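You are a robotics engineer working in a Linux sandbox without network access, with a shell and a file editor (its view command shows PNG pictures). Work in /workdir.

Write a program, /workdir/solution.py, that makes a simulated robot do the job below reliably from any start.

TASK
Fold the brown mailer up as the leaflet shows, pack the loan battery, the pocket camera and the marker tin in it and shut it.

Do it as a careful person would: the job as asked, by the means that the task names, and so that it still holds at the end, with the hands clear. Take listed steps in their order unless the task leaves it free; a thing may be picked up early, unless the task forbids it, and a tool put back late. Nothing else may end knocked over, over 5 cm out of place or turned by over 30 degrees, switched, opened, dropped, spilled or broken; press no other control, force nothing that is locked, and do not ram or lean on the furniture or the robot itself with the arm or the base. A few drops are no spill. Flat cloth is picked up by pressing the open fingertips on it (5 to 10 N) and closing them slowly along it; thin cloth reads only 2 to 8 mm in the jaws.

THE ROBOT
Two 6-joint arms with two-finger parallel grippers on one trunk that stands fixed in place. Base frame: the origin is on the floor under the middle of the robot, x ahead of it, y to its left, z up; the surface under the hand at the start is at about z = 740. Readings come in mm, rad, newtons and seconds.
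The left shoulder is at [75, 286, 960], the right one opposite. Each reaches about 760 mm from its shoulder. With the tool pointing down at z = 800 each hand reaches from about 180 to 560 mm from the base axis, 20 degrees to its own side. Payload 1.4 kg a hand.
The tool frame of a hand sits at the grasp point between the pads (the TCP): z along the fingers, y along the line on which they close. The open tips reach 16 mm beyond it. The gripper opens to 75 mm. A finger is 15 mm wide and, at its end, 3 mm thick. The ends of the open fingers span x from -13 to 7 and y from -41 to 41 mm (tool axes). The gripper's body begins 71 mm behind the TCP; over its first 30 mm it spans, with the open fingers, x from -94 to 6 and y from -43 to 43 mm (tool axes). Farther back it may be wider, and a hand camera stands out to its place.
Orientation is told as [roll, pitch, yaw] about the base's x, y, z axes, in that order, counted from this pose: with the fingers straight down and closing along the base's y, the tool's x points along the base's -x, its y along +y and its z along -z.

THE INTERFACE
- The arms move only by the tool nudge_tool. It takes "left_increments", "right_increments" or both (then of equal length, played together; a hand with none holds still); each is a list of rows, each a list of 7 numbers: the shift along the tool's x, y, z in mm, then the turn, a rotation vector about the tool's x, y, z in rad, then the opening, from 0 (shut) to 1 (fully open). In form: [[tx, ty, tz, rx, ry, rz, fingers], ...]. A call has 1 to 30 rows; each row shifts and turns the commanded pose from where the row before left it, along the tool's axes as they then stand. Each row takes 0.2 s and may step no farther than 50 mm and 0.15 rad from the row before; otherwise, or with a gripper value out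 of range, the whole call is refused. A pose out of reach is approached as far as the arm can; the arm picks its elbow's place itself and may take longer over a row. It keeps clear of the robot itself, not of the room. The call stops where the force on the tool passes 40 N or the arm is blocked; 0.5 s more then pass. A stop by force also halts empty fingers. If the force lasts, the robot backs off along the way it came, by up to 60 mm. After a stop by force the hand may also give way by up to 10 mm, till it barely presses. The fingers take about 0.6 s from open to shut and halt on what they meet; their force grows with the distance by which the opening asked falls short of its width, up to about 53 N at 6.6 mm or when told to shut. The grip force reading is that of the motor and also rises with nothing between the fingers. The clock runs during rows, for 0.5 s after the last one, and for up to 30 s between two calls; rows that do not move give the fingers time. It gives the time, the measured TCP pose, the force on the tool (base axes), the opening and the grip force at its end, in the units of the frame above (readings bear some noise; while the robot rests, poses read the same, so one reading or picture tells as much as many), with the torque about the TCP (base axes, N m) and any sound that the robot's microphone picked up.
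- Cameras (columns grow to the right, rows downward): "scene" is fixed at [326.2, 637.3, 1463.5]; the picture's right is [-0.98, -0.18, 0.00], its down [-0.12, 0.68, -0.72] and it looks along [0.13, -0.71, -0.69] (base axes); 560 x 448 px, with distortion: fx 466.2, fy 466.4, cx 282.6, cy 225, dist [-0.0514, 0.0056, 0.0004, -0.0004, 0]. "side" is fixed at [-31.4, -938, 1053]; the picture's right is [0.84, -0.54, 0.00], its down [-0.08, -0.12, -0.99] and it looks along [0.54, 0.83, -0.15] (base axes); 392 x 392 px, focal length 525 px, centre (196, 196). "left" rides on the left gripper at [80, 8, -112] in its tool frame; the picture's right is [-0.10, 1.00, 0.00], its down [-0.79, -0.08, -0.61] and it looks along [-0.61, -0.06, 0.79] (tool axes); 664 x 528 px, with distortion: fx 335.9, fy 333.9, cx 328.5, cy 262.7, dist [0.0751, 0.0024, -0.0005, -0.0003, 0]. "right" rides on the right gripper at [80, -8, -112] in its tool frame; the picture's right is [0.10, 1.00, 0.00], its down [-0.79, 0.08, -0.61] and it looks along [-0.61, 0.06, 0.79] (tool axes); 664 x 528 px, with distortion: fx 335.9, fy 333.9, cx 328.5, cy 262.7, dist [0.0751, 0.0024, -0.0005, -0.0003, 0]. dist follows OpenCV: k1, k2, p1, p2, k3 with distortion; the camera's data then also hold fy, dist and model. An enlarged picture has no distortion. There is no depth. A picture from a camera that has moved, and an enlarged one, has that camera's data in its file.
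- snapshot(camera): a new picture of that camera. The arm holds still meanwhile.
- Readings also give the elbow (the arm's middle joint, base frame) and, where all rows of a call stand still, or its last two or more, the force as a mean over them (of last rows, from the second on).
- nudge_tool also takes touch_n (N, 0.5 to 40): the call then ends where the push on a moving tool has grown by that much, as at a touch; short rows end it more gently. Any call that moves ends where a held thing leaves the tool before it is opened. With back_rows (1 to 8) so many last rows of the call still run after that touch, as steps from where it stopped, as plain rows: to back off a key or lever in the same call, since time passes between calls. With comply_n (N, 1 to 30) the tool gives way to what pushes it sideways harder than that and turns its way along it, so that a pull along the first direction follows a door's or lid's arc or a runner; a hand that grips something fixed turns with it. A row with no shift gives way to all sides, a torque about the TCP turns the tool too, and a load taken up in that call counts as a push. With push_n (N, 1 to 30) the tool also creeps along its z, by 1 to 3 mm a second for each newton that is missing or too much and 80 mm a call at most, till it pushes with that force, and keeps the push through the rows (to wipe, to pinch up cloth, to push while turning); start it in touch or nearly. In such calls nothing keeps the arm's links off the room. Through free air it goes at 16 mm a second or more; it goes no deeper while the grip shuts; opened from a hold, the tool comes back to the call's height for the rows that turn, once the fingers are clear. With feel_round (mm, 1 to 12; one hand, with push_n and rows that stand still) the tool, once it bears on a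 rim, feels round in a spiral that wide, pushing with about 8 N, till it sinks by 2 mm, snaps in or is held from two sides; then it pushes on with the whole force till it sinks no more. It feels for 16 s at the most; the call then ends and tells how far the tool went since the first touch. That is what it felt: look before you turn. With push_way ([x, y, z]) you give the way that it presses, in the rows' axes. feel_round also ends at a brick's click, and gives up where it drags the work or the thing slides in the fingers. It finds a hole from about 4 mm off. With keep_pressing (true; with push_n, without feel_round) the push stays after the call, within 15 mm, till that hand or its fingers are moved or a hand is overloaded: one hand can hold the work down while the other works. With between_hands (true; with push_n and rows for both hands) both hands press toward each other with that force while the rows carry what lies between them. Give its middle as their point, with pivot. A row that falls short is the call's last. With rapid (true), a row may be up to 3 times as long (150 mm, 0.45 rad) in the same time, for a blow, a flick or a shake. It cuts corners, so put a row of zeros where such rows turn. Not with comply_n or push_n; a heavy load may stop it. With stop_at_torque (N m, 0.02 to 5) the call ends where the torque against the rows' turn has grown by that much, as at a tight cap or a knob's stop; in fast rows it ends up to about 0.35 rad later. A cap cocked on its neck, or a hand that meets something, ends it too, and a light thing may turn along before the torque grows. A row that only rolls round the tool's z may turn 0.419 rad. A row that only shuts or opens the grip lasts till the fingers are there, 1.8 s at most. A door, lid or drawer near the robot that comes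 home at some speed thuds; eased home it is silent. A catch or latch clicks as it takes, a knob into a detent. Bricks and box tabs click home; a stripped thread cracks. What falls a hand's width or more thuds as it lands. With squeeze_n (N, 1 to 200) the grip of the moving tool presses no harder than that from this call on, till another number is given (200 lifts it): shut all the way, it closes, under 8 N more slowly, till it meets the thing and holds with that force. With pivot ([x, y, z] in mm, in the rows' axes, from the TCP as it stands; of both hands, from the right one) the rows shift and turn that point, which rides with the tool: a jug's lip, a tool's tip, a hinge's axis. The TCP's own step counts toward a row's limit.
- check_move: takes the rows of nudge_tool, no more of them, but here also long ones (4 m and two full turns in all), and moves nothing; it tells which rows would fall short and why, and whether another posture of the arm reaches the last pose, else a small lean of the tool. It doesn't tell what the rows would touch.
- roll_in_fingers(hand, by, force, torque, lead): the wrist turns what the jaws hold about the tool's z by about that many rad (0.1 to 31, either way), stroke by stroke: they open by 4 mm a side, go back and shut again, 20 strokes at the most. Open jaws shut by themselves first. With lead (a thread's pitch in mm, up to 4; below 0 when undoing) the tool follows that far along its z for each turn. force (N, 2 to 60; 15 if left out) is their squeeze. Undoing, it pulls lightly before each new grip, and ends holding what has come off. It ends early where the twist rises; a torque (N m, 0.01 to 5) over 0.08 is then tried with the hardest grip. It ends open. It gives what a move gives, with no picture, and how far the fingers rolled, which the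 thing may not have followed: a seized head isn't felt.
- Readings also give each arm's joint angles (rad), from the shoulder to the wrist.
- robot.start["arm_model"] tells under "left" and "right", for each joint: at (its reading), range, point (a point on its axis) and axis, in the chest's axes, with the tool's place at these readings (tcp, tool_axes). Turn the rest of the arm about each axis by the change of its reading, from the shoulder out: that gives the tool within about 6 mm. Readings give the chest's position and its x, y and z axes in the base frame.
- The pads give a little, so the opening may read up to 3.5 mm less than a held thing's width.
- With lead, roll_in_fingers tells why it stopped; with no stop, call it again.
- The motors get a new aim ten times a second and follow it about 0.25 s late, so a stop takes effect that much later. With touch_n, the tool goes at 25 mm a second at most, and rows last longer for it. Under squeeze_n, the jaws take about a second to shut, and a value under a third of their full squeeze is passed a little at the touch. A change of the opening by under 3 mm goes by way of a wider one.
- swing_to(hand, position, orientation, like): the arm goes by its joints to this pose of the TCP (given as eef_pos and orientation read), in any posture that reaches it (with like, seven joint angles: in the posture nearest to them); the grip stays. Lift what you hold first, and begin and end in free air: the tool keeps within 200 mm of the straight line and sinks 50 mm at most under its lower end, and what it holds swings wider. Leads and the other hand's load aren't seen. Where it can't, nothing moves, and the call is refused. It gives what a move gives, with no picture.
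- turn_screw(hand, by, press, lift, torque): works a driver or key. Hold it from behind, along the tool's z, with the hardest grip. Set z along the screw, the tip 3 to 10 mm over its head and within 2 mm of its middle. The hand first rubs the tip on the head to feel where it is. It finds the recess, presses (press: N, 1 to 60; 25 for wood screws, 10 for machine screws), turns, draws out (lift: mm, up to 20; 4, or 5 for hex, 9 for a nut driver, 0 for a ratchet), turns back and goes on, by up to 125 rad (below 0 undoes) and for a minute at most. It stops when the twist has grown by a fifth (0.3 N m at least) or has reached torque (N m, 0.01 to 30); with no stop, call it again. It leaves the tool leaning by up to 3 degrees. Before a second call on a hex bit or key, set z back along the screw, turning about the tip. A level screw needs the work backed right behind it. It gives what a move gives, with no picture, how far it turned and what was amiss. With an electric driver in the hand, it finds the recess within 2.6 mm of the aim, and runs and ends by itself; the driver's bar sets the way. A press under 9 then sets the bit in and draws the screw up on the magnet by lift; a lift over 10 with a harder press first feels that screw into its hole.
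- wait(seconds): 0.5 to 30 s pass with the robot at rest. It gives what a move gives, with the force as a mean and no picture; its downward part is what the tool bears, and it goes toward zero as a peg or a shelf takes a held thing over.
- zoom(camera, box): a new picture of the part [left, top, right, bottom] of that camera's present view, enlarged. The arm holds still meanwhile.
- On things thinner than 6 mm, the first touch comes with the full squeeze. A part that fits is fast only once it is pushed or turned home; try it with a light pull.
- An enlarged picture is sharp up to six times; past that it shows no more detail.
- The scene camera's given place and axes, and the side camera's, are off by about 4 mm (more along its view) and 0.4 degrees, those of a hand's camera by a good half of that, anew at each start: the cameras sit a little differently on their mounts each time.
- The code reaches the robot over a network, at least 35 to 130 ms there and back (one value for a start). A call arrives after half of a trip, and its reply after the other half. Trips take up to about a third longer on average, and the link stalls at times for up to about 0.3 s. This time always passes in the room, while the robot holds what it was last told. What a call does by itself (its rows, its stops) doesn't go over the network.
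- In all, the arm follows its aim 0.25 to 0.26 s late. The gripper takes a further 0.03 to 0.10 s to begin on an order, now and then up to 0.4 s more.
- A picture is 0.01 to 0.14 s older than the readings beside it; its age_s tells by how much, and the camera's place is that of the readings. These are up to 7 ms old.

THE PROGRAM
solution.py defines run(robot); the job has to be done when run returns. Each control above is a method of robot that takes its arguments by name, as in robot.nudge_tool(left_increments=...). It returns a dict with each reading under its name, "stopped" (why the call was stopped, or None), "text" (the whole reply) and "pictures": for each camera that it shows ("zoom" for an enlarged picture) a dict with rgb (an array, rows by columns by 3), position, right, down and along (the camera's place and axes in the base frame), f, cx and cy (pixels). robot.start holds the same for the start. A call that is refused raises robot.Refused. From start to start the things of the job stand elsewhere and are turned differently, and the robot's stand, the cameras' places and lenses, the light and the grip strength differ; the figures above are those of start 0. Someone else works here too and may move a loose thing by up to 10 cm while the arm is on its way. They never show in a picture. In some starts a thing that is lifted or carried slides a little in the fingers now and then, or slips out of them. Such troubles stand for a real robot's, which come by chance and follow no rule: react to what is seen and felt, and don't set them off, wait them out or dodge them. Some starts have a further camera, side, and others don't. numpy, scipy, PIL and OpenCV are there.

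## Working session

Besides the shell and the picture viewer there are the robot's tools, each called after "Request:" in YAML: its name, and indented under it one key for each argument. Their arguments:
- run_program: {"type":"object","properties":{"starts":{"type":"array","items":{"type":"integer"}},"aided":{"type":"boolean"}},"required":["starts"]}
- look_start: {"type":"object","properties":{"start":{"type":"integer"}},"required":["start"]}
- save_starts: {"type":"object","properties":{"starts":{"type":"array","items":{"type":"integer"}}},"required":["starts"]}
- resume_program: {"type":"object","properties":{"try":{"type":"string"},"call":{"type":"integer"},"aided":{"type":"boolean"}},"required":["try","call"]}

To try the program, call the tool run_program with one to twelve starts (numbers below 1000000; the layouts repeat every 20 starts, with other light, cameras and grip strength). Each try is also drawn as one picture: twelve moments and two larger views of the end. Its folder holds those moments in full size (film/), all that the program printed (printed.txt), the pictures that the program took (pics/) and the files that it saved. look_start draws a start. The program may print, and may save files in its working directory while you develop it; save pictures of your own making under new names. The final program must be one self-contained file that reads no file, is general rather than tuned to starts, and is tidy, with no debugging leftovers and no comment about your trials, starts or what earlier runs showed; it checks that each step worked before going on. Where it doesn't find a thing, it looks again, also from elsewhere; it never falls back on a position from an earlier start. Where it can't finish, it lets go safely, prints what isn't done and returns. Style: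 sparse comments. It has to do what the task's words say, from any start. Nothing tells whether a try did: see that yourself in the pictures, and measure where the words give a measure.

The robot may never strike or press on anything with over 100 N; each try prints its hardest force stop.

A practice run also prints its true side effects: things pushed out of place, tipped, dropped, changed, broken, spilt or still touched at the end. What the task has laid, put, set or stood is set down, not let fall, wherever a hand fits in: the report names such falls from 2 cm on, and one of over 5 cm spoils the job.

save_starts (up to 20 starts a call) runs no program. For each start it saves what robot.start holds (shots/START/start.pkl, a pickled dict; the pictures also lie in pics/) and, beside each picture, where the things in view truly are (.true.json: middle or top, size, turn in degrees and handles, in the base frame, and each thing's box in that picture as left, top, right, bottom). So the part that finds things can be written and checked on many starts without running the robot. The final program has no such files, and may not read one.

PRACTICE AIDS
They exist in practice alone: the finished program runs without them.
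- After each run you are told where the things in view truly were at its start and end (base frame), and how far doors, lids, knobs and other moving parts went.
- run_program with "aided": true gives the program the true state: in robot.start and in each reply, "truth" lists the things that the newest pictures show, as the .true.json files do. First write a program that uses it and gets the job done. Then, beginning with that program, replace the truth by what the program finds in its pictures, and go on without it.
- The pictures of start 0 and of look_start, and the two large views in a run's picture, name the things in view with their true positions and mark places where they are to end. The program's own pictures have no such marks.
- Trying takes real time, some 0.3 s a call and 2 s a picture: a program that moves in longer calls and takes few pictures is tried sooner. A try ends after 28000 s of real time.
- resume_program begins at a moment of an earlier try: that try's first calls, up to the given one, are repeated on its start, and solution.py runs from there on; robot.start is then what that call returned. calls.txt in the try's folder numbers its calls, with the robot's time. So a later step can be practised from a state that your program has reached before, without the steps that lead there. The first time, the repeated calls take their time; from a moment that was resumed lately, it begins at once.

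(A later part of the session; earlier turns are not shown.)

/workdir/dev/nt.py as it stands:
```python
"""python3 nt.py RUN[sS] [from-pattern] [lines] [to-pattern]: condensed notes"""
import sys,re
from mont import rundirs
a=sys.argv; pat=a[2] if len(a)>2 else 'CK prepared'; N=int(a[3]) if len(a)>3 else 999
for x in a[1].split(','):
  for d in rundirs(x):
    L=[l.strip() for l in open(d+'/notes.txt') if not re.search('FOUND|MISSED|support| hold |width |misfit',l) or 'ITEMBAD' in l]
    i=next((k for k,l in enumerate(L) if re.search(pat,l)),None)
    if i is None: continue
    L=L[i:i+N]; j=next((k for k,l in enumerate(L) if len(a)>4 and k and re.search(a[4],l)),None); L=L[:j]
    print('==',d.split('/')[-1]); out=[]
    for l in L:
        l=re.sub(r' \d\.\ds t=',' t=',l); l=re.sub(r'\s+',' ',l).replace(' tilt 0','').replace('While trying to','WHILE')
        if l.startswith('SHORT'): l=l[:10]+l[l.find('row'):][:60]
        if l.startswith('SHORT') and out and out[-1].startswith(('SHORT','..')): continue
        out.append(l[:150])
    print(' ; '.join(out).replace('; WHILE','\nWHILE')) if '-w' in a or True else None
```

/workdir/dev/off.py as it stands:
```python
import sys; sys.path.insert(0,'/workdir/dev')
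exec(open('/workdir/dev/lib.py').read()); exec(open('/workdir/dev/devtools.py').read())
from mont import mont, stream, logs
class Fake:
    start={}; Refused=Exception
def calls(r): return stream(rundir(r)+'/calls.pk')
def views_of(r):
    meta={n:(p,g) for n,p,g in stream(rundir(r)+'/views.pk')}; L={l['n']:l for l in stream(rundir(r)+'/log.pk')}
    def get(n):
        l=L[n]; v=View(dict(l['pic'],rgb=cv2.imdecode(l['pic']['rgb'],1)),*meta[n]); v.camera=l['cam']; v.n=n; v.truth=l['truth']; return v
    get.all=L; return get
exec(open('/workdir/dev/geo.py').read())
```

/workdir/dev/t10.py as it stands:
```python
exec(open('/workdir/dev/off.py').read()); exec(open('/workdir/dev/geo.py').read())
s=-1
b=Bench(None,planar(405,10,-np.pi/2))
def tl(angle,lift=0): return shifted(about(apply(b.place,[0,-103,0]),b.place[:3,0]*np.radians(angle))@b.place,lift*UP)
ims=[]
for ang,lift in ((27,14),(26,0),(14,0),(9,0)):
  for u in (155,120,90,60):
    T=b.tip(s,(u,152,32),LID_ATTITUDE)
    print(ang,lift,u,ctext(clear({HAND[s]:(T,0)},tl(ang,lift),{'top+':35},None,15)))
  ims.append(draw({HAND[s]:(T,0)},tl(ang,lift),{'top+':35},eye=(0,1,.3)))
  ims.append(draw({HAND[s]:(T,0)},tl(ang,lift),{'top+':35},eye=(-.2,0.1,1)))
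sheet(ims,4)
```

View /workdir/pics/m.png

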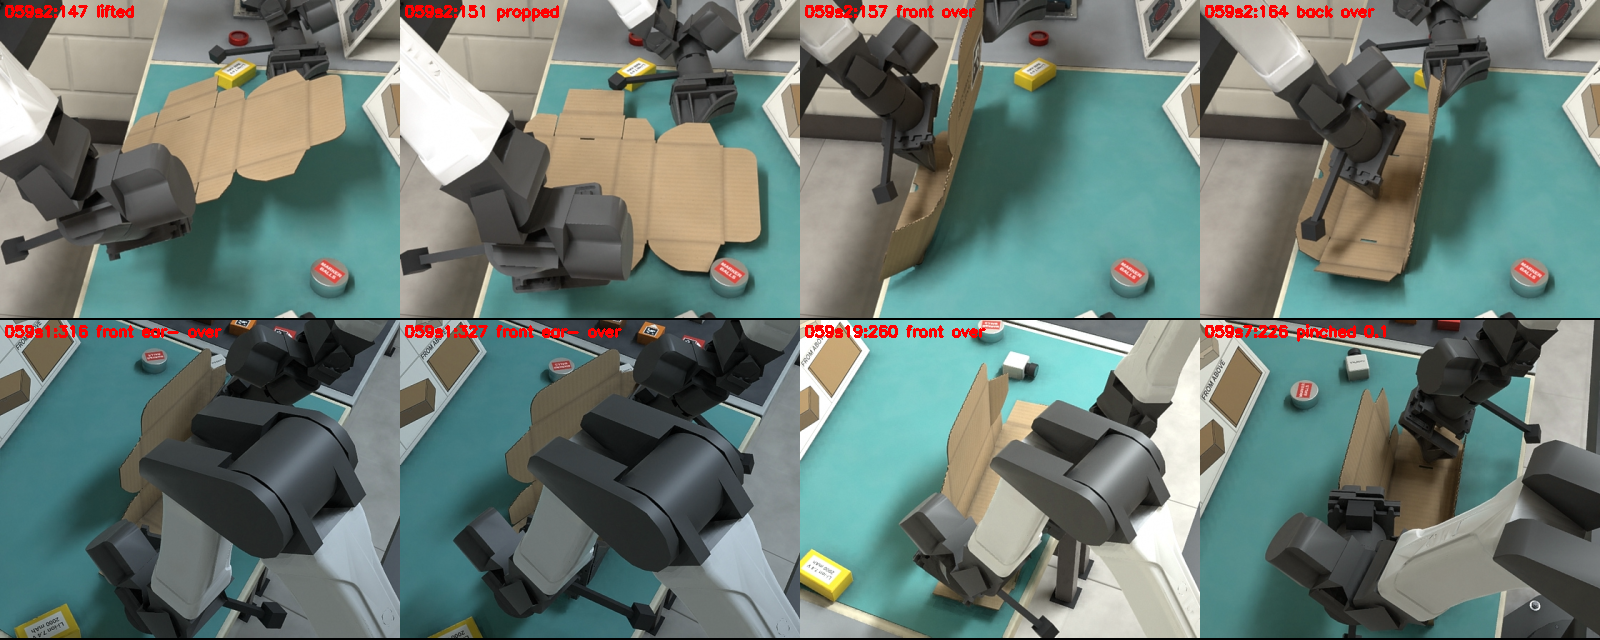

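```bash
cd /workdir/dev; mv nt.py nn.py; rm -rf __pycache__/nt*; python3 t10.py
```

```text
27 14 155 l:table=11(body)
27 14 120 l:table=11(body) l:inner-=2(cam)
27 14 90 l:table=11(body) l:inner-=1(cam)
27 14 60 l:table=11(body) l:back ear-=12(cam) l:outer-=2(cam) l:top-=3(cam) l:inner-=1(cam)
26 0 155 l:table=11(body)
26 0 120 l:table=11(body) l:inner-=6(cam)
26 0 90 l:table=11(body) l:inner-=3(cam)
26 0 60 l:table=11(body) l:back ear-=9(cam) l:outer-=2(cam) l:top-=2(cam) l:inner-=-0(cam)
14 0 155 l:table=11(body)
14 0 120 l:table=11(body) l:inner-=12(cam)
14 0 90 l:table=11(body) l:inner-=2(cam) l:wing-=1(finger)
14 0 60 l:table=11(body) l:lid=10(finger) l:outer-=8(cam) l:top-=5(cam) l:inner-=2(cam) l:wing-=-1(finger)
9 0 155 l:table=11(body)
9 0 120 l:table=11(body) l:wing-=-0(tip)
9 0 90 l:table=11(body) l:lid=4(tip) l:inner-=15(cam) l:wing-=-1(tip)
9 0 60 l:table=11(body) l:lid=-1(tip) l:inner-=15(cam) l:wing-=-1(tip)
```

View /workdir/pics/m.png

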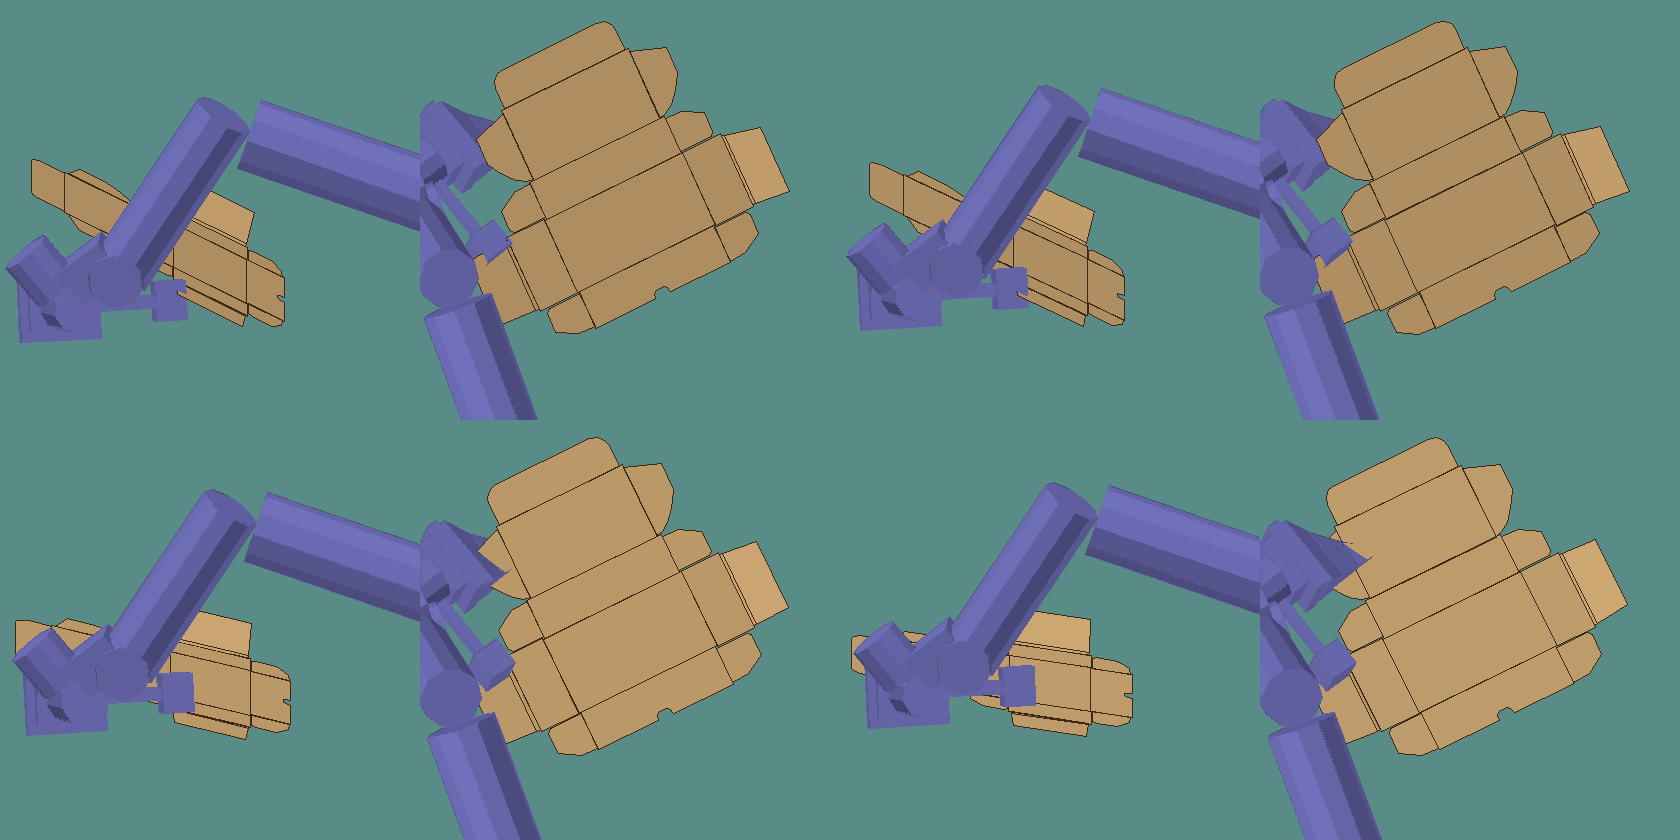

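```bash
cd /workdir/dev; python3 nn.py 59s19,59s3,59s6,59s8,59s10 "STEP raise the front" 40 "STEP straighten|STEP fold the"; python3 nn.py 59s3,59s6,59s8,59s10 "STEP square" 120 "hover battery"
```

```text
== 059_start19
236 STEP raise the front wall ; 236 realign 29 2 ; 244 pinched 1.1: t-=34 i-=9 | 9,2,-1 ; 252 SEE be+=-1 i-=1 | moved 11,6,-0 | err 0.7,0.1,0.5 F:+5 lid:-3 t=471 ; 260 front over: F=81 B=86 t-=23 | -3,18,6 ; 265 searched 137 14 ; 265 SEE F=47 | moved -3,20,7 | err -0.4,-0.8,0.3 B:+3 lid:-3 t-:-3 t=518 ; 265 STEP raise the front wall ; 265 realign 26 7 ; 273 pinched 1.3: t-=34 i-=8 | 9,-0,-0 ; 281 SEE i-=1 | moved 12,3,1 | err 1.0,0.1,-0.1 lid:-3 t=545 ; 289 front over: F=81 t-=23 | -2,18,5 ; 294 searched 134 20 ; 294 SEE F=47 | moved -2,19,5 | err -0.8,-0.2,0.9 lid:-3 t=591 ; 294 STEP raise the front wall ; 294 realign 23 7 ; 302 pinched 1.1: t-=34 i-=8 | 12,-2,-1 ; 310 SEE i-=1 | moved 16,2,-0 | err 1.0,-0.1,0.7 lid:-3 t=617 ; 318 front over: F=81 B=84 t-=23 | -3,20,6 ; 323 searched 141 15 ; 323 SEE F=51 | moved -3,22,7 | err -1.2,-1.0,0.6 lid:-3 t=664 ; FAILED could not raise the front wall ensure<fold_front_and_ears<fold_and_pack<job<guarded ; END t 663.5 calls 323 cpu 13
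== 059_start3
235 STEP raise the front wall ; 235 realign 89 4 ; 243 pinched 1.2: B=82 lid=1 be-=-11 o-=3 t-=31 i-=11 w-=-14 | 3,-2,2 ; 251 searched 117 371 ; 251 SEE o-=9 t-=22 i-=6 | moved 0,1,2 | err 1.2,-0.6,-1.1 lid:+5 o-:-9 w-:-19 t=470 TRACKBAD ; 259 front over: F=81 B=80 o-=-0 | -3,19,7 ; 264 searched 40 282 ; 264 SEE F=47 | moved -3,21,8 | err 1.7,-16.3,-4.1 F:+36 B:+62 be-:-14 o-:+11 t=518 TRACKBAD ; 264 STEP raise the front wall ; 264 realign 23 10 ; 272 pinched 1.2: t-=29 i-=14 | 9,1,1 ; 280 SEE i-=6 | moved 10,5,1 | err 0.3,-0.7,-0.0 t=545 ; 288 front over: F=82 t-=22 | -4,20,8 ; 293 SEE F=55 | moved -4,22,9 | err 1.1,-0.5,-1.1 F:+9 be-:+5 t=592 TRACKBAD ; 293 STEP raise the front wall ; 293 realign 26 10 ; 301 pinched 1.5: t-=30 i-=13 | 5,1,0 ; 309 SEE i-=6 | moved 7,5,1 | err -0.3,0.2,-0.8 t=618 ; 317 front over: F=142 fe+=-4 fe-=-5 t-=22 | 0,1,-0 ; 322 SEE F=87 fe+=-1 fe-=-1 | moved 0,3,1 | err 0.7,-0.9,-0.6 t=664
== 059_start6
282 STEP raise the front wall ; 282 realign 27 1 ; 290 pinched 1.5: t-=21 i-=4 | 25,-0,1 ; 298 SEE o-=2 t-=17 i-=1 | moved 24,2,2 | err -0.2,-1.3,-1.0 t-:+3 t=560 ; 306 front over: F=81 B=86 o-=-0 | -2,20,7 ; 311 searched 174 25 ; 311 SEE F=46 | moved -2,22,8 | err -0.3,0.0,-1.1 t=607 ; 311 STEP raise the front wall ; 311 realign 32 8 ; 319 pinched 1.0: t-=29 i-=11 | 15,-3,1 ; 327 SEE o-=2 t-=17 i-=2 | moved 20,1,2 | err -0.4,-0.8,-0.7 t-:+3 t=632 
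WHILE raise the front wall: stopped in row 9 (left hand): the force on the tool passed its limit at 40 N (the readings are from after the stop); the c ; 336 settle right True 5.6 ; 339 settle left True 6.9 ; 344 SEE | moved -5,16,4 | err -0.4,-0.4,-0.9 t-:+4 t=657 ; 344 STEP raise the front wall ; 344 realign 22 4 ; 352 pinched 1.4: be+=-1 t+=11 i+=27 | -22,3,-0 ; 360 SEE t+=8 i+=14 | moved -21,7,-1 | err -0.3,-0.3,-0.8 t=682 ; 368 front over: F=142 B=83 fe+=-3 fe-=-4 o-=-0 | 1,1,1 ; 373 SEE F=86 fe+=-1 fe-=-1 | moved 1,3,1 | err -0.5,-1.5,-0.2 t=728
== 059_start8
203 STEP raise the front wall ; 203 realign 33 10 ; 211 pinched 0.7: B=68 t+=34 i+=10 | -2,-3,0 ; 219 searched 26 389 ; 219 SEE o+=2 t+=24 i+=4 | moved -2,-2,1 | err -1.8,-0.1,-1.1 t+:+4 t=408 ; 227 front over: F=80 B=65 o+=-0 | 3,19,-5 ; 232 searched 21 287 ; 232 SEE F=46 | moved 3,21,-6 | err -3.2,-22.5,-0.6 F:+41 B:+32 t=456 TRACKBAD ; 232 STEP raise the front wall ; 237 front over: F=144 fe+=-6 fe-=-5 | 1,1,0 ; 242 SEE F=87 fe+=-1 fe-=-1 | moved 1,3,-1 | err -1.0,-1.1,-0.8 t=497
== 059_start10
234 STEP raise the front wall ; 239 front over: F=81 B=86 | 2,22,-7 ; 244 searched 179 27 ; 244 SEE F=46 | moved 2,24,-8 | err 0.6,0.6,-1.0 t=515 ; 244 STEP raise the front wall ; 244 realign 22 9 ; 252 pinched 1.3: t+=30 i+=13 | -9,-2,-1 ; 260 SEE o+=2 t+=16 i+=2 | moved -15,2,-1 | err -0.7,0.7,-1.0 t+:+4 t=541 ; 268 front over: F=144 fe+=-6 o+=-0 fe-=-5 | 1,0,0 ; 273 SEE F=87 fe+=-1 fe-=-1 | moved 1,2,0 | err -0.0,-0.8,-1.3 t=589
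== 059_start3
458 STEP square the front wall ; 462 front pushed: F=92 be-=90 o-=5 t-=38 | 0,-0,1 ; 467 SEE F=87 | moved 0,-0,1 | err -1.1,0.0,-1.1 t=975 ; 467 STEP square the back wall ; 471 back pushed: B=90 w-=15 | 1,-1,1 ; 476 SEE B=83 lid=1 w-=0 | moved 1,-1,1 | err -0.1,-0.2,-0.3 w-:-19 t=998 TRACKBAD ; 476 STEP square the back wall ; 476 realign 16 7 ; 484 pinched 0.7: o-=1 t-=34 | -4,1,1 ; 492 SEE t-=38 | moved -6,2,-0 | err -0.8,-0.9,-0.1 t-:-19 t=1028 TRACKBAD ; 499 back pushed: B=92 w-=13 | -0,0,0 ; 504 SEE B=83 w-=0 | moved 0,0,0 | err -0.2,0.2,-0.2 t=1054 ; 509 SEE | moved 0,-0,0 | err 0.3,-0.4,-0.2 t=1060 ; 509 STEP lock the left side wall ; 509 STEP raise the first side wall ; 517 pinched 1.3: t-=33 i-=9 | -0,0,0 ; 519 raised: o-=84 t-=12 i-=4 | -0,0,1 ; 524 SEE | moved -0,0,1 | err -0.3,-0.1,-1.0 t=1087 ; 528 over: o-=81 t-=60 i-=19 | 0,0,1 ; 531 down: fe-=93 be-=93 o-=2 t-=143 i-=23 | 0,0,1 ; 533 shut 1.2 [93. -6.8 19.5]: o-=-0 i-=25 | -1,0,1 ; 535 drawn 2.0 [ 92.5 -10.8 11.3]: F=90 t-=140 i-=31 | -1,0,1 ; 540 SEE F=87 fe-=88 be-=90 | moved -1,0,1 | err 1.0,0.1,-1.0 t=1116 ; 540 STEP lock the left side wall ; 540 STEP raise the first side wall ; 545 pinched 0.4: o-=20 t-=84 i-=15 | -1,-0,1 
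WHILE raise the first side wall: the fingers missed the card ; 552 SEE | moved -1,1,1 | err -0.8,-0.4,-0.7 o-:+3 t-:-34 t=1135 TRACKBAD ; 552 STEP raise the first side wall ; 560 pinched 0.0: | -1,0,0 
WHILE raise the first side wall: the fingers missed the card ; 567 SEE | moved -1,1,0 | err -1.9,-0.2,-0.6 o-:+4 t-:-33 t=1160 TRACKBAD ; 567 STEP raise the first side wall ; 575 pinched 0.2: B=81 | -1,1,0 
WHILE raise the first side wall: the fingers missed the card ; 582 SEE | moved -1,1,0 | err -1.2,0.2,-0.6 o-:+5 t-:-33 t=1185 TRACKBAD ; FAILED could not raise the first side wall ensure<first_side<<lambda><ensure<fold_sides ; END t 1185.1 calls 582 cpu 20
== 059_start6
537 STEP square the front wall ; 537 realign 22 2 ; 545 pinched 1.3: t+=11 i+=24 | -21,2,1 ; 553 SEE i+=14 be-=86 | moved -26,6,-0 | err -0.6,-0.6,-0.5 o-:-8 t=1077 TRACKBAD ; 560 front pushed: F=92 t+=8 | 0,-0,0 ; 565 SEE F=86 | moved 0,0,0 | err 1.2,-0.7,-0.5 t=1097 ; 565 STEP square the back wall ; 565 realign 25 1 ; 573 pinched 1.3: o-=2 t-=32 i-=10 | -2,1,1 ; 581 SEE o-=14 t-=17 i-=2 | moved -3,2,1 | err 0.0,-0.4,-0.8 o-:-5 t-:+8 t=1125 TRACKBAD ; 588 back pushed: B=92 lid=-2 w-=14 | -1,-1,1 ; 593 SEE B=88 lid=-0 w-=-1 | moved -1,-1,1 | err 1.1,-0.5,-0.9 t=1151 ; 598 SEE o-=13 | moved -1,1,1 | err -0.2,-1.1,-1.1 t=1157 ; 598 STEP lock the left side wall ; 598 STEP raise the first side wall ; 606 pinched 1.3: o-=9 t-=31 i-=10 | -1,1,1 ; 608 raised: fe-=89 be-=89 o-=86 t-=14 i-=0 | -2,1,1 ; 613 SEE fe-=86 be-=86 | moved -2,1,1 | err 1.5,-0.6,-1.1 t=1182 ; 617 over: fe-=90 be-=90 o-=90 t-=53 i-=12 | -1,2,1 
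WHILE lock the left side wall: stopped in row 11 (left hand): the held thing left the tool; the commanded pose is now the measured one ; 622 settle right True 2.3 ; 625 settle left True 2.9 ; 630 SEE F=81 fe-=82 be-=86 o-=47 t-=25 i-=2 | moved 8,-6,7 | err -0.1,-2.1,-1.1 fe-:+4 t=1210 ; 630 STEP lock the left side wall ; 634 settle left False 12.9 ; 635 settle left False 8.5 ; 639 over: F=65 B=64 fe-=156 be-=155 o-=125 t-=-9 i-=-7 | -5,9,-3 ; 642 down: F=70 B=66 fe-=85 be-=91 o-=68 t-=18 i-=3 | -5,9,-3 ; 644 shut 2.5 [101.8 15.2 39.2]: F=68 fe-=90 o-=90 t-=3 i-=-2 | -5,10,-4 ; 646 drawn 2.9 [102.2 12.3 35.2]: | -5,11,-4 ; 649 settle left False 14.1 ; 652 searched 36 242 ; 652 SEE F=70 i-=0 | moved -5,11,-4 | err -0.2,-9.7,1.6 F:+14 B:+19 fe-:-3 t=1246 TRACKBAD ; 652 STEP lock the left side wall ; 656 over: B=67 fe-=130 be-=126 o-=105 t-=28 i-=8 | 0,0,0 ; 659 down: fe-=139 be-=138 o-=112 t-=46 i-=43 | 0,0,0 ; 661 shut 0.0 [66.8 20.5 50.7]: F=67 fe-=152 be-=151 o-=121 t-=41 i-=20 | 0,1,0 
WHILE lock the left side wall: stopped in row 10 (left hand): the arm was blocked (hand on something outside); the commanded pose is now the measured  ; 665 settle left True 13.3 ; 668 settle right True 2.1 ; 673 SEE F=70 fe-=94 be-=94 o-=73 t-=46 i-=7 | moved 24,-7,7 | err -0.2,0.1,-1.0 fe-:-3 be-:-8 o-:+23 t-:-33 t=1280 TRACKBAD ; 673 STEP lock the left side wall ; 673 realign 22 10 ; 681 pinched 1.3: t+=13 i+=28 | -17,2,-1 ; 689 SEE i+=14 | moved -19,2,-1 | err -0.0,0.2,-0.9 t=1307 ; 696 over: t+=8 fe-=97 be-=96 o-=90 t-=56 i-=13 | -0,1,1 ; 699 down: fe-=89 be-=89 t-=34 i-=106 | -0,1,1 ; 702 shut 4.9 [95. -3.6 23.8]: F=71 t-=51 i-=129 | -0,1,1 ; 704 drawn 21.5 [89.1 -8.9 19.5]: t-=41 i-=113 | -0,1,1 
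WHILE lock the left side wall: stopped in row 4 (left hand): the held thing left the tool; the commanded pose is now the measured one ; 709 settle right True 1.4 ; 712 settle left True 2.4 ; 717 SEE be-=87 o-=74 t-=34 i-=72 | moved -4,-3,3 | err -0.7,-0.9,-0.5 fe-:+5 be-:+6 o-:-4 t-:-5 t=1351 ; FAILED could not lock the left side wall ensure<fold_sides<fold_and_pack<job<guarded ; END t 1350.7 calls 717 cpu 25
== 059_start8
396 STEP square the front wall ; 400 front pushed: F=92 be+=90 | 1,-1,1 ; 405 SEE F=87 | moved 1,0,1 | err -2.6,-1.1,-1.0 be-:+3 t=820 ; 405 STEP square the back wall ; 409 back pushed: B=90 lid=1 w+=13 | 3,-1,-0 ; 414 SEE B=70 lid=10 w+=0 | moved 3,-1,-0 | err -2.2,0.3,-0.6 be-:+3 t=843 ; 414 STEP square the back wall ; 418 back pushed: B=90 lid=1 w+=14 | 1,-0,1 ; 423 SEE B=70 lid=7 w+=5 | moved 1,-1,1 | err -0.6,0.9,-0.8 w+:-5 t=865 ; 428 SEE | moved 2,0,1 | err -2.0,-0.3,-0.8 o+:-6 t+:+15 w+:-5 t=871 TRACKBAD ; 428 STEP lock the right side wall ; 428 STEP raise the first side wall ; 436 pinched 1.5: t+=31 i+=8 | 1,0,0 ; 438 raised: o+=81 t+=18 i+=1 | 2,-2,-1 ; 443 SEE | moved 2,-2,-1 | err -2.4,0.0,-0.8 t=897 ; 447 over: fe+=90 be+=97 o+=90 t+=52 i+=13 | 2,0,1 
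WHILE lock the right side wall: stopped in row 11 (right hand): the held thing left the tool; the commanded pose is now the measured one ; 452 settle left True 4.7 ; 455 settle right True 6.0 ; 460 SEE F=83 fe+=85 be+=90 o+=46 t+=27 i+=4 | moved -9,-8,-5 | err -2.2,0.1,-0.9 t=926 ; 460 STEP lock the right side wall ; 467 over: B=68 fe+=90 be+=97 o+=90 t+=52 i+=12 | 2,1,1 ; 470 down: be+=89 t+=34 i+=110 | 2,1,1 ; 472 shut 4.9 [94.5 -6.5 26.3]: t+=50 i+=129 | 2,1,1 ; 474 drawn 8.7 [ 94.3 -12.1 11.3]: i+=126 | 2,1,1 ; 479 searched 161 144 ; 479 SEE B=82 i+=72 o-=3 | moved 9,-10,-2 | err -0.1,0.2,-1.3 B:-12 t-:+3 t=959 TRACKBAD ; 479 STEP lock the right side wall ; 483 over: fe+=88 o+=84 t+=25 | 0,-0,0 tilt 1 ; 486 down: o+=90 t+=48 i+=123 | -1,-0,0 tilt 1 ; 488 shut 5.5 [91.7 -7.5 16.6]: fe+=90 t+=54 i+=126 | -1,-0,0 tilt 1 ; SHORT 489 row 9 (row 9: the arm would meet the robot's body; short by  ; 490 drawn 6.2 [ 92.9 -11.7 11.6]: t+=56 i+=124 | -1,-0,0 tilt 1 ; 493 settle right True 6.6 ; 497 SEE i+=73 | moved -1,1,-1 | err -0.3,-0.3,-0.4 t=992 ; 497 STEP lock the right side wall ; 501 over: fe+=88 o+=83 t+=29 | 0,0,0 tilt 1 ; 504 down: o+=90 t+=46 i+=120 | 0,0,0 tilt 1 ; 506 shut 5.1 [93.4 -7.7 17.9]: fe+=90 t+=53 i+=126 | 0,0,0 tilt 1 ; SHORT 507 row 9 (row 9: the arm would meet the robot's body; short by  ; 508 drawn 6.1 [ 94.5 -11.9 14. ]: t+=56 i+=124 | 0,0,0 tilt 1 ; 511 settle right True 7.5 ; 515 SEE i+=73 | moved 0,0,0 | err -0.7,0.3,-0.4 t=1023 ; FAILED could not lock the right side wall ensure<fold_sides<fold_and_pack<job<guarded ; END t 1022.9 calls 515 cpu 19
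== 059_start10
394 STEP square the front wall ; 394 realign 20 2 ; 402 pinched 0.3: i-=4 | 17,1,1 
WHILE square the front wall: the fingers missed the card ; 409 SEE be+=86 | moved 17,1,1 | err -0.8,0.6,-0.3 o+:-8 t=882 TRACKBAD ; 409 STEP square the front wall ; 416 front pushed: F=92 | 0,0,0 ; 421 SEE F=87 | moved 0,0,0 | err -0.7,-0.4,-0.5 t=903 ; 421 STEP square the back wall ; 425 back pushed: B=90 lid=-0 w+=14 | -0,-2,-1 ; 430 SEE B=88 lid=4 w+=7 | moved -0,-2,-1 | err 0.5,-0.1,-0.5 w+:-12 t=925 TRACKBAD ; 435 SEE t+=14 | moved 0,0,0 | err 0.4,-0.1,-0.2 t+:+6 t=930 ; 435 STEP lock the right side wall ; 435 STEP raise the first side wall ; 443 pinched 1.3: o+=2 t+=33 i+=11 | 1,0,0 ; 445 raised: B=85 fe+=89 be+=89 o+=86 t+=13 i+=1 w+=9 | 1,0,0 ; 450 SEE fe+=87 be+=86 | moved 1,0,0 | err 0.9,-0.2,-0.7 t=958 ; 454 over: fe+=90 be+=90 o+=90 t+=49 i+=13 | -1,0,1 ; 457 down: o+=89 t+=89 i+=74 | -1,0,1 ; 459 shut 5.7 [93.3 -6. 20.2]: t+=77 i+=104 | -1,0,1 ; HEARD 460 click ; 461 drawn 6.3 [95.8 -9.5 13.7]: t+=90 i+=90 | -1,0,1 ; 466 SEE | moved -1,0,1 | err -0.0,-0.8,-0.8 fe+:-3 t=987 ; 466 STEP lock the right side wall ; 470 over: | 0,1,1 ; 473 down: | 0,1,1 ; 475 shut 5.4 [95.1 -7.6 17.4]: t+=87 i+=93 | 0,1,1 ; 477 drawn 6.5 [ 97.2 -11. 14.4]: | 0,1,1 ; 482 SEE | moved 0,1,1 | err 0.5,-0.5,-0.6 fe+:-3 t=1017 ; 484 STEP lock the left side wall ; 492 tilted: | 3,2,1 tilt 13 ; 495 under: o-=7 t-=12 i-=10 | 0,3,1 ; 497 over: fe-=90 be-=90 o-=90 t-=44 i-=20 | 0,3,1 ; 500 down: o-=89 t-=87 i-=78 | 0,3,1 
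WHILE lock the left side wall: stopped in row 2 (left hand): the held thing left the tool; the commanded pose is now the measured one ; 504 settle right True 2.0 ; 507 settle left True 1.9 ; 512 SEE t-=76 i-=104 | moved 0,3,1 | err -0.7,0.0,-0.3 o-:-21 t-:-26 t=1070 TRACKBAD ; 515 SEE | moved 0,0,0 | err -0.9,-0.0,-0.3 t=1070 
WHILE pack the battery: there is no way to move it aside ; 527 SEE | moved 1,0,0 | err -1.2,-0.1,-0.4 t=1093 
WHILE pack the battery: there is no way to move it aside ; 539 SEE | moved 1,0,0 | err -1.0,-0.1,-0.6 t=1115 
WHILE pack the battery: there is no way to move it aside ; 551 SEE | moved 1,0,1 | err -0.8,-0.4,-0.6 t=1137 
WHILE pack the battery: there is no way to move it aside ; FAILED could not pack the battery pack_all<fold_and_pack<job<guarded ; END t 1153.0 calls 558 cpu 18
```

```bash
cd /workdir/dev; cat h_items.py
```

```text
# ---------------------------------------------------------------- seeing the three things
# A thing's frame: origin on the table under its middle (the camera's: of its body), x along its length or its lens.

THINGS = {'battery': (70, 40, 26), 'camera': (36, 36, 28), 'tin': (46, 46, 24)}
CIRCLE = np.array([[*way(a), 0] for a in range(0, 360, 15)])


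def footprint(name):
    length, width, _ = THINGS[name]
    if name == 'tin':
        return CIRCLE[::3] * width / 2
    body = [[x * length / 2, y * width / 2, 0] for x in (-1, 0, 1) for y in (-1, 0, 1)]
    return np.array(body + [[36, -11, 0], [36, 11, 0]] * (name == 'camera'))


def yellowness(rgb):
    red, blue = tints(rgb)
    return np.clip((-blue - 0.4) / 0.4, 0, 1) * (red > -0.1) * (red < 0.36) * (rgb[..., 1] > 35)


def is_red(rgb):
    red, blue = tints(rgb)
    return (red > 0.42) & (abs(blue + 0.07) < 0.2) & (rgb[..., 0] > 60)


def is_grey(rgb, least=45):
    red, blue = tints(rgb)
    return (red > -0.26) & (red < 0.12) & (abs(blue + 0.02) < 0.13) & (rgb[..., 1] > least)


def is_black(rgb, white):
    return np.clip((0.5 - rgb.max(-1) / white) / 0.12, 0, 1) * (tints(rgb)[0] > -0.28)


def likeness(view, name, tries, reach):
    """How well the thing fits the picture at each (x, y, yaw), from 0 to 1; its edges may be off by the reach."""
    length, width, height = THINGS[name]
    turns, at = Rotation.from_euler('z', -tries[:, 2:]).as_matrix(), np.column_stack([tries[:, :2], np.full(len(tries), TABLE)])

    def colours(points):
        return view.colours(view.project(at[:, None] + np.array(points, float) @ turns))
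    rim, out = (CIRCLE * width / 2, CIRCLE) if name == 'tin' else edge_samples(np.array(symmetric([(length / 2, -width / 2),
                                                                                                    (length / 2, width / 2)])), 5)
    if name == 'battery':
        facing = ((view.place[:3, 3] - at[:, None] - rim @ turns) * (out @ turns)).sum(2) > 0
        rim = rim + np.where(facing, 0, height)[..., None] * UP
        inner, outer = (yellowness(colours(rim + k * out)) for k in (-min(reach, 2.5), reach))
        return np.sqrt(np.clip(inner - outer, 0, 1).mean(1))
    inner, outer = (colours(rim + height * UP + k * reach * out) for k in (-1, 1))
    step = np.log(inner / outer)
    edge = np.minimum(1, abs(step.mean(2)) / 0.25 + step.std(2) / 0.05) * is_grey(inner, 50)
    top = colours(np.vstack([CIRCLE[::3] * r for r in (4, 9, 13)]) + height * UP)
    if name == 'tin':
        return edge.mean(1) * np.minimum(1, is_red(top).mean(1) / 0.4)
    light = np.median(top[..., 1], 1)[:, None]
    barrel = np.array([(x, y, 24 - abs(y) / 3) for x in (24, 28, 32) for y in (-6, 0, 6)])
    lens, *others = (is_black(colours(barrel @ rot(k * np.pi / 2 * UP).T), light).mean(1) for k in range(4))
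    toward = ((view.place[:3, 3] - at)[:, None] * turns[:, :2]).sum(2) / (view.place[2, 3] - TABLE)
    stray = np.max(np.array(others) * (np.array([toward[:, 1], -toward[:, 0], -toward[:, 1]]) < 0.15), 0)
    beyond = is_black(colours([(54, y, 24) for y in (-6, 0, 6)]), light).mean(1)
    edge *= (step.mean(2) > 0) | ~is_grey(outer)
    return edge.mean(1) * is_grey(top, 85).mean(1) * (0.5 + 0.5 * lens) * (1 - 0.3 * beyond) * (1 - 0.15 * stray)


def fit_thing(view, name, place):
    """The thing's place near a guess, and how well it fits there."""
    x = vec(*place[:2, 3], yaw_of(place))
    steps = np.stack(np.meshgrid(range(-2, 3), range(-2, 3), [0] if name == 'tin' else range(-2, 3)), -1).reshape(-1, 3)
    for size, reach in ((3, 4), (1.5, 2.5), (0.8, 1.6)):
        tries = x + steps * size * [1, 1, 0.03]
        scores = likeness(view, name, tries, reach)
        x = np.average(tries, 0, np.exp((scores - scores.max()) / 0.03))
    return planar(*x), likeness(view, name, x[None], 2.5)[0]


def find_thing(view, name, edge):
    """The thing's place and how well it fits, or None."""
    rgb = from_above(view, THINGS[name][2])

    def share(mask, size):
        return cv2.blur(np.float32(mask), (int(size / GRID_STEP),) * 2)[::2, ::2]
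    if name == 'camera':
        likely = (share(is_grey(rgb, 85), 24) > 0.7) & (share(rgb.max(2) < 75, 70) > 0.02)
    else:
        likely = share(is_red(rgb), 18) > 0.3 if name == 'tin' else share(yellowness(rgb) > 0.8, 55) > 0.15
    ground = from_above(view)
    steep = np.linalg.norm(GRID - view.place[:3, 3], axis=2)[::2, ::2] < 2.1 * (view.place[2, 3] - TABLE)
    spots = GRID[::2, ::2][likely & steep & (GRID[::2, ::2, 0] > edge + 10) & (share(is_mat(ground) | is_card(ground), 100) > 0.12)][:, :2]
    if not len(spots):
        return None
    yaws = np.radians({'battery': np.arange(0, 180, 10), 'camera': np.arange(0, 360, 15), 'tin': [0]}[name])
    scores = np.array([likeness(view, name, np.column_stack([spots, np.full(len(spots), yaw)]), 4) for yaw in yaws])
    fits = []
    for _ in range(3):
        i, j = np.unravel_index(scores.argmax(), scores.shape)
        fits.append(fit_thing(view, name, planar(*spots[j], yaws[i])))
        scores[:, np.linalg.norm(spots - spots[j], axis=1) < 12] = 0
    best = max(fits, key=lambda fit: fit[1])
    return best if best[1] > 0.72 else None


# ---------------------------------------------------------------- handling the things

PACKING_LEAN = 33
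HAND_BULK = np.array([[x, y, z] for y in (-43, 0, 43) for x, z in ((6, -71), (-45, -71), (-94, -71), (-94, -100), (-75, -150), (-44, -200))]
                     + [[x, y, z] for x in (45, 106) for y in (-24, 24) for z in (-102, -138)], float)


def hand_points(T, width):
    fingers = FINGERS[::5] + np.sign(FINGERS[::5, 1:2]) * [0, width / 2, 0]
    return apply(T, np.vstack([fingers, fingers * [1, -1, 1], HAND_BULK]))


def room(bench, s, T, width, ignore=None):
    """What a hand has to spare at a pose, as a share of what it should have: in reach, and from robot, mailer and things."""
    P = hand_points(T, width)
    frames = stacked(bench.place, bench.angles)[EDGE_PANEL[::2]]
    card = np.einsum('nij,nj->ni', frames[:, :3, :3], EDGE_POINTS[::2]) + frames[:, :3, 3]
    others = [apply(place, footprint(name) + z * UP) for name, place in bench.things.items() if name != ignore for z in (12, 27)]
    obstacles = np.vstack([card[card[:, 2] > TABLE + 12], *others, [[0, 0, 0]]])
    return min(*(bench.rig[HAND[s]].solve(shifted(T, z * UP))[1] / 0.3 for z in (0, 60)), (P[:, 0].min() - 175) / 25,
               (cdist(P, obstacles).min() - 8) / 12)


def grasp_pose(place, turn, lean, tilt=0.0):
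    R = place[:3, :3] @ rot([0, 0, np.radians(turn)]) @ rot([np.radians(tilt), 0, 0]) @ leaning(0, lean)
    return pose(R, place[:3, 3] + (15 + 6 * way(lean)[1]) * UP - R @ [0, 0, 9])


def grasps(bench, name, place, packing):
    """The ways to grasp a thing there, best first, as (room, side, turn, lean)."""
    turns = {'battery': range(0, 360, 180), 'camera': range(0, 360, 180 if packing else 90), 'tin': range(0, 360, 20)}[name]
    found = []
    for s, hand in HAND.items():
        across = max(0, s * place[1, 3])
        for turn in turns if across < 130 else ():
            aside = abs(wrap(yaw_of(place) + np.radians(turn - heading_to(hand, place[:3, 3]))))
            for lean in (PACKING_LEAN,) if packing else (PACKING_LEAN, 20, 6, 41):
                if aside < 2.1 and distance_to(hand, place[:3, 3]) < 720:
                    spare = room(bench, s, grasp_pose(place, turn, lean), opening_for(name, turn), name)
                    rank = min(spare, 1) - 0.1 * aside - abs(lean - 28) / 100 - across / 200 - 0.5 * (name == 'camera' and turn % 180 > 0)
                    found.append((rank, spare, s, turn, lean))
    return [grasp[1:] for grasp in sorted(found, reverse=True) if grasp[1] > 0.1]


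def width_for(name, turn):
    return 54 if name == 'camera' and turn % 180 else THINGS[name][1]


def opening_for(name, turn):
    return min(75, width_for(name, turn) + 24)


def gripped(name, place, turn):
    """The spot of a thing that comes between the fingers."""
    return place @ pose(p=[9 * (width_for(name, turn) == 54), 0, 0])


def go_round(bench, s, grip=None):
    """Takes a hand to the side of the mailer, if its lid is up."""
    if bench.angles['back'] > 45 and gap(bench.rig[HAND[s]].target, parked(HAND[s]))[0] > 20:
        bench.bring(s, bench.tip(s, (235, -10, 140), (10, 30, 0)), grip, 0, 110)


def look_at(bench, spot, distance):
    """A picture of a spot by the hand that is nearer to it; None if it cannot get there."""
    s = 1 if spot[1] < bench.place[1, 3] else -1
    for farther, lean, twist in [(d, lean, twist) for d in (0, 50, 110) for twist in (0, -45, 45) for lean in (-15, 5, 25)]:
        T = viewpoint(bench.rig, HAND[s], vec(*spot[:2], TABLE), distance + farther, lean, twist)
        if T is not None and room(bench, s, T, 75) > 0.4:
            if bench.reached(s)[0] < 150:
                go_round(bench, s)
            bench.bring(s, T, 1.0, 0, 100)
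            return bench.rig.look(HAND[s])
    return None


def locate(bench, name):
    """Finds a thing with a hand camera: where it was, else where the scene camera shows it, else all over the mat."""
    table = bench.table

    def spots():
        if name in bench.things:
            yield bench.things.pop(name)[:3, 3], 220
        found = find_thing(bench.rig.look('scene', vec(table.edge + 220, table.middle, TABLE), 380), name, table.edge)
        if found is not None:
            yield found[0][:3, 3], 220
        for y in (table.right + 70, table.left - 70, table.middle):
            for x in (90, 260, 420):
                yield vec(table.edge + x, y), 330
    for spot, distance in spots():
        for _ in range(2):
            view = look_at(bench, spot, distance)
            found = None if view is None else find_thing(view, name, table.edge)
            if found is None:
                break
            bench.things[name] = found[0]
            if np.linalg.norm(found[0][:2, 3] - spot[:2]) < 45:
                break
            spot, distance = found[0][:3, 3], 220
        if name in bench.things:
            return bench.things[name]
    raise Unfinished('the ' + name + ' was not found')


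def take(bench, name, s, turn, lean):
    """Grasps and lifts a thing, if it is still where it was seen."""
    rig, hand, place = bench.rig, HAND[s], bench.things[name]
    T = grasp_pose(gripped(name, place, turn), turn, lean)
    bench.bring(s, shifted(T, 45 * UP), opening_for(name, turn) / 75, 0, 80)
    now, share = fit_thing(rig.look(hand), name, place)
    note('hover', name, round(share, 2), difference(inv(place) @ now)[[0, 1, 5]] * [1, 1, 57])
    if share < 0.45 or gap(now, place)[0] > 9:
        raise Mishap('it has moved')
    bench.go(s, T, step=10)
    rig.grasp(hand, 30)
    bench.go(s, shifted(T, 60 * UP), step=12)
    check_hold(bench, name, s, turn)


def check_hold(bench, name, s, turn):
    note('width', name, bench.rig.width(HAND[s]))
    if abs(bench.rig.width(HAND[s]) + 1.5 - width_for(name, turn)) > 5:
        raise Mishap('it is not in the fingers')


def put(bench, name, s, turn, T, spare, above):
    bench.bring(s, shifted(T, above * UP), None, 0, 90)
    check_hold(bench, name, s, turn)
    bench.go(s, shifted(T, 10 * UP), shifted(T, -2 * UP), step=7)
    note('put', name, bench.rig[HAND[s]].pose[:3, 3] - T[:3, 3])
    if gap(T, bench.rig[HAND[s]].pose)[0] > 14:
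        bench.go(s, shifted(T, above * UP))
        raise Mishap('something is in the way')
    bench.go(s, min(1.0, (width_for(name, turn) + 2 * spare) / 75))
    bench.go(s, shifted(T, (above + 15) * UP), step=12)


def carry(bench, name, grasp, place, into_box=False, tilt=0.0):
    """Takes a thing to a place; where that fails with the thing in the hand, it is put back."""
    s, turn, lean = grasp
    try:
        take(bench, name, s, turn, lean)
        if into_box:
            go_round(bench, s)
        put(bench, name, s, turn, grasp_pose(gripped(name, place, turn), turn, lean, tilt), *((2.2, 62) if into_box else (7, 35)))
    except Mishap:
        if bench.rig[HAND[s]].grip == 0 and bench.rig.width(HAND[s]) > 15:
            T = grasp_pose(gripped(name, bench.things[name], turn), turn, lean)
            if into_box:
                go_round(bench, s)
            bench.bring(s, T, None, 35, 90)
            bench.go(s, 1.0)
        raise
    bench.things[name] = place


# ---------------------------------------------------------------- making room

class Table:
    """The mat, and how far each spot of it is from anything else."""

    def __init__(self, views, blank):
        mat = np.any([is_mat(from_above(view)) for view in views], 0) | (blank_mask(blank, GRID.shape[:2], GRID[0, 0, :2], GRID_STEP) > 0)
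        _, labels, stats, _ = cv2.connectedComponentsWithStats(cv2.morphologyEx(np.uint8(mat), cv2.MORPH_OPEN, np.ones((7, 7), np.uint8)))
        mat = labels == 1 + stats[1:, 4].argmax()
        x, y = GRID[..., 0], GRID[..., 1]
        bare = mat & (cv2.dilate(blank_mask(blank, mat.shape, GRID[0, 0, :2], GRID_STEP), np.ones((11, 11), np.uint8)) == 0)
        self.edge = x[bare.sum(1) > 25, 0].min() - 12
        self.right, self.left = y[0, bare.sum(0) > 25][[0, -1]]
        self.middle = (self.right + self.left) / 2
        near = (x > self.edge) & (x < self.edge + 395) & (y > self.right - 12) & (y < self.left + 45)
        self.clearance = cv2.distanceTransform(np.uint8((near | mat) & (x > self.edge)), cv2.DIST_L2, 3) * GRID_STEP

    def spare(self, points):
        rows, columns = np.moveaxis(np.int32((points[..., :2] - GRID[0, 0, :2]) / GRID_STEP), -1, 0)
        return self.clearance[np.clip(rows, 0, len(GRID) - 1), np.clip(columns, 0, GRID.shape[1] - 1)]


# Where the blank lies and the hands pass low, as (u, u, v, v) in the mailer frame, with +u on the leading side.
BLANK_ZONES = ((-204, 204, -52, 52), (-141, 141, -103, 103), (-132, 132, 103, 200), (-84, 84, 200, 249))
BACK_ZONES = BLANK_ZONES + ((-266, 238, -60, 60), (100, 305, 122, 238), (130, 215, 60, 122))
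SIDE_ZONES = ((-266, 376, -76, 26), (-266, 238, -76, 60), (-238, 232, -76, 100), (-212, 212, -103, 152), (215, 320, -190, -130))


def outside(points, zones):
    """How far points lie outside all zones, each given as (mailer place, leading side, rectangles)."""
    least = np.full(points.shape[:-1], np.inf)
    for place, s, boxes in zones:
        u, v, _ = np.moveaxis(apply(inv(place), points), -1, 0)
        for u0, u1, v0, v1 in boxes:
            du, dv = np.maximum(u0 - s * u, s * u - u1), np.maximum(v0 - v, v - v1)
            least = np.minimum(least, np.minimum(np.maximum(du, dv), 0) + np.hypot(np.maximum(du, 0), np.maximum(dv, 0)))
    return least


def find_spot(bench, name, grasp, zones, wishes):
    """Where a hand can set a thing down outside the zones, best also outside the wished ones, and pick it up for packing."""
    s, turn, lean = grasp
    hand, spots = HAND[s], GRID[::4, ::4].reshape(-1, 3)
    spots = spots[(bench.table.spare(spots) > 30) & (abs(distance_to(hand, spots.T) - 420) < 240) & (s * spots[:, 1] < 60)]
    spots = spots[outside(spots, zones) > 20]
    others = [place[:3, 3] for other, place in bench.things.items() if other != name]
    apart = cdist(spots, others + [np.zeros(3)]).min(1)
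    options = []
    for aside in (0, -30, 30, -60, 60):
        yaws = np.radians(heading_to(hand, spots.T) + aside - turn)
        points = spots[:, None] + np.einsum('nij,kj->nki', Rotation.from_euler('z', yaws[:, None]).as_matrix(), footprint(name))
        far = np.clip((spots[:, 0] - bench.table.edge - 330) / 3, 0, 15)
        spare = np.minimum(outside(points, zones), bench.table.spare(points) - 6 - far[:, None]).min(1)
        rank = np.minimum(spare, 15) + np.clip(outside(points, wishes).min(1), -10, 15) - abs(aside) / 30
        rank -= np.linalg.norm(spots - bench.things[name][:3, 3], axis=1) / 150
        rank -= np.clip(100 - apart, 0, None) / 2
        free = (spare > 2) & (apart > 78)
        options += [(r, *spot[:2], yaw) for r, spot, yaw in zip(rank[free], spots[free], yaws[free])]
    for _, *where in sorted(options, reverse=True)[:900]:
        place = planar(*where)
        if room(bench, s, grasp_pose(gripped(name, place, turn), turn, lean), width_for(name, turn) + 14, name) > 0.3:
            if grasps(bench, name, place, True):
                return place
    return None


def move_aside(bench, name, zones, wishes=()):
    for _, *grasp in grasps(bench, name, bench.things[name], False)[:4]:
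        place = find_spot(bench, name, grasp, zones, wishes)
        if place is not None:
            return carry(bench, name, grasp, place)
    raise Mishap('there is no way to move it aside')


def clear_zones(bench, zones, wishes=()):
    """Moves the things out of the zones."""
    def in_the_way(name):
        return outside(apply(bench.things[name], footprint(name)), zones).min() < 1
    if not any(in_the_way(name) for name in THINGS):
        return
    if bench.holds:
        bench.let_go()
    bench.park()
    for name in list(THINGS) * 3:
        if in_the_way(name):
            try:
                locate(bench, name)
                if in_the_way(name):
                    move_aside(bench, name, zones, wishes)
                    locate(bench, name)
            except Mishap as mishap:
                print('While trying to move the ' + name + ':', mishap)
                bench.let_go()
            for s in HAND:
                go_round(bench, s)
            bench.park()
    if any(in_the_way(name) for name in THINGS):
        raise Unfinished('could not make room for folding')
```

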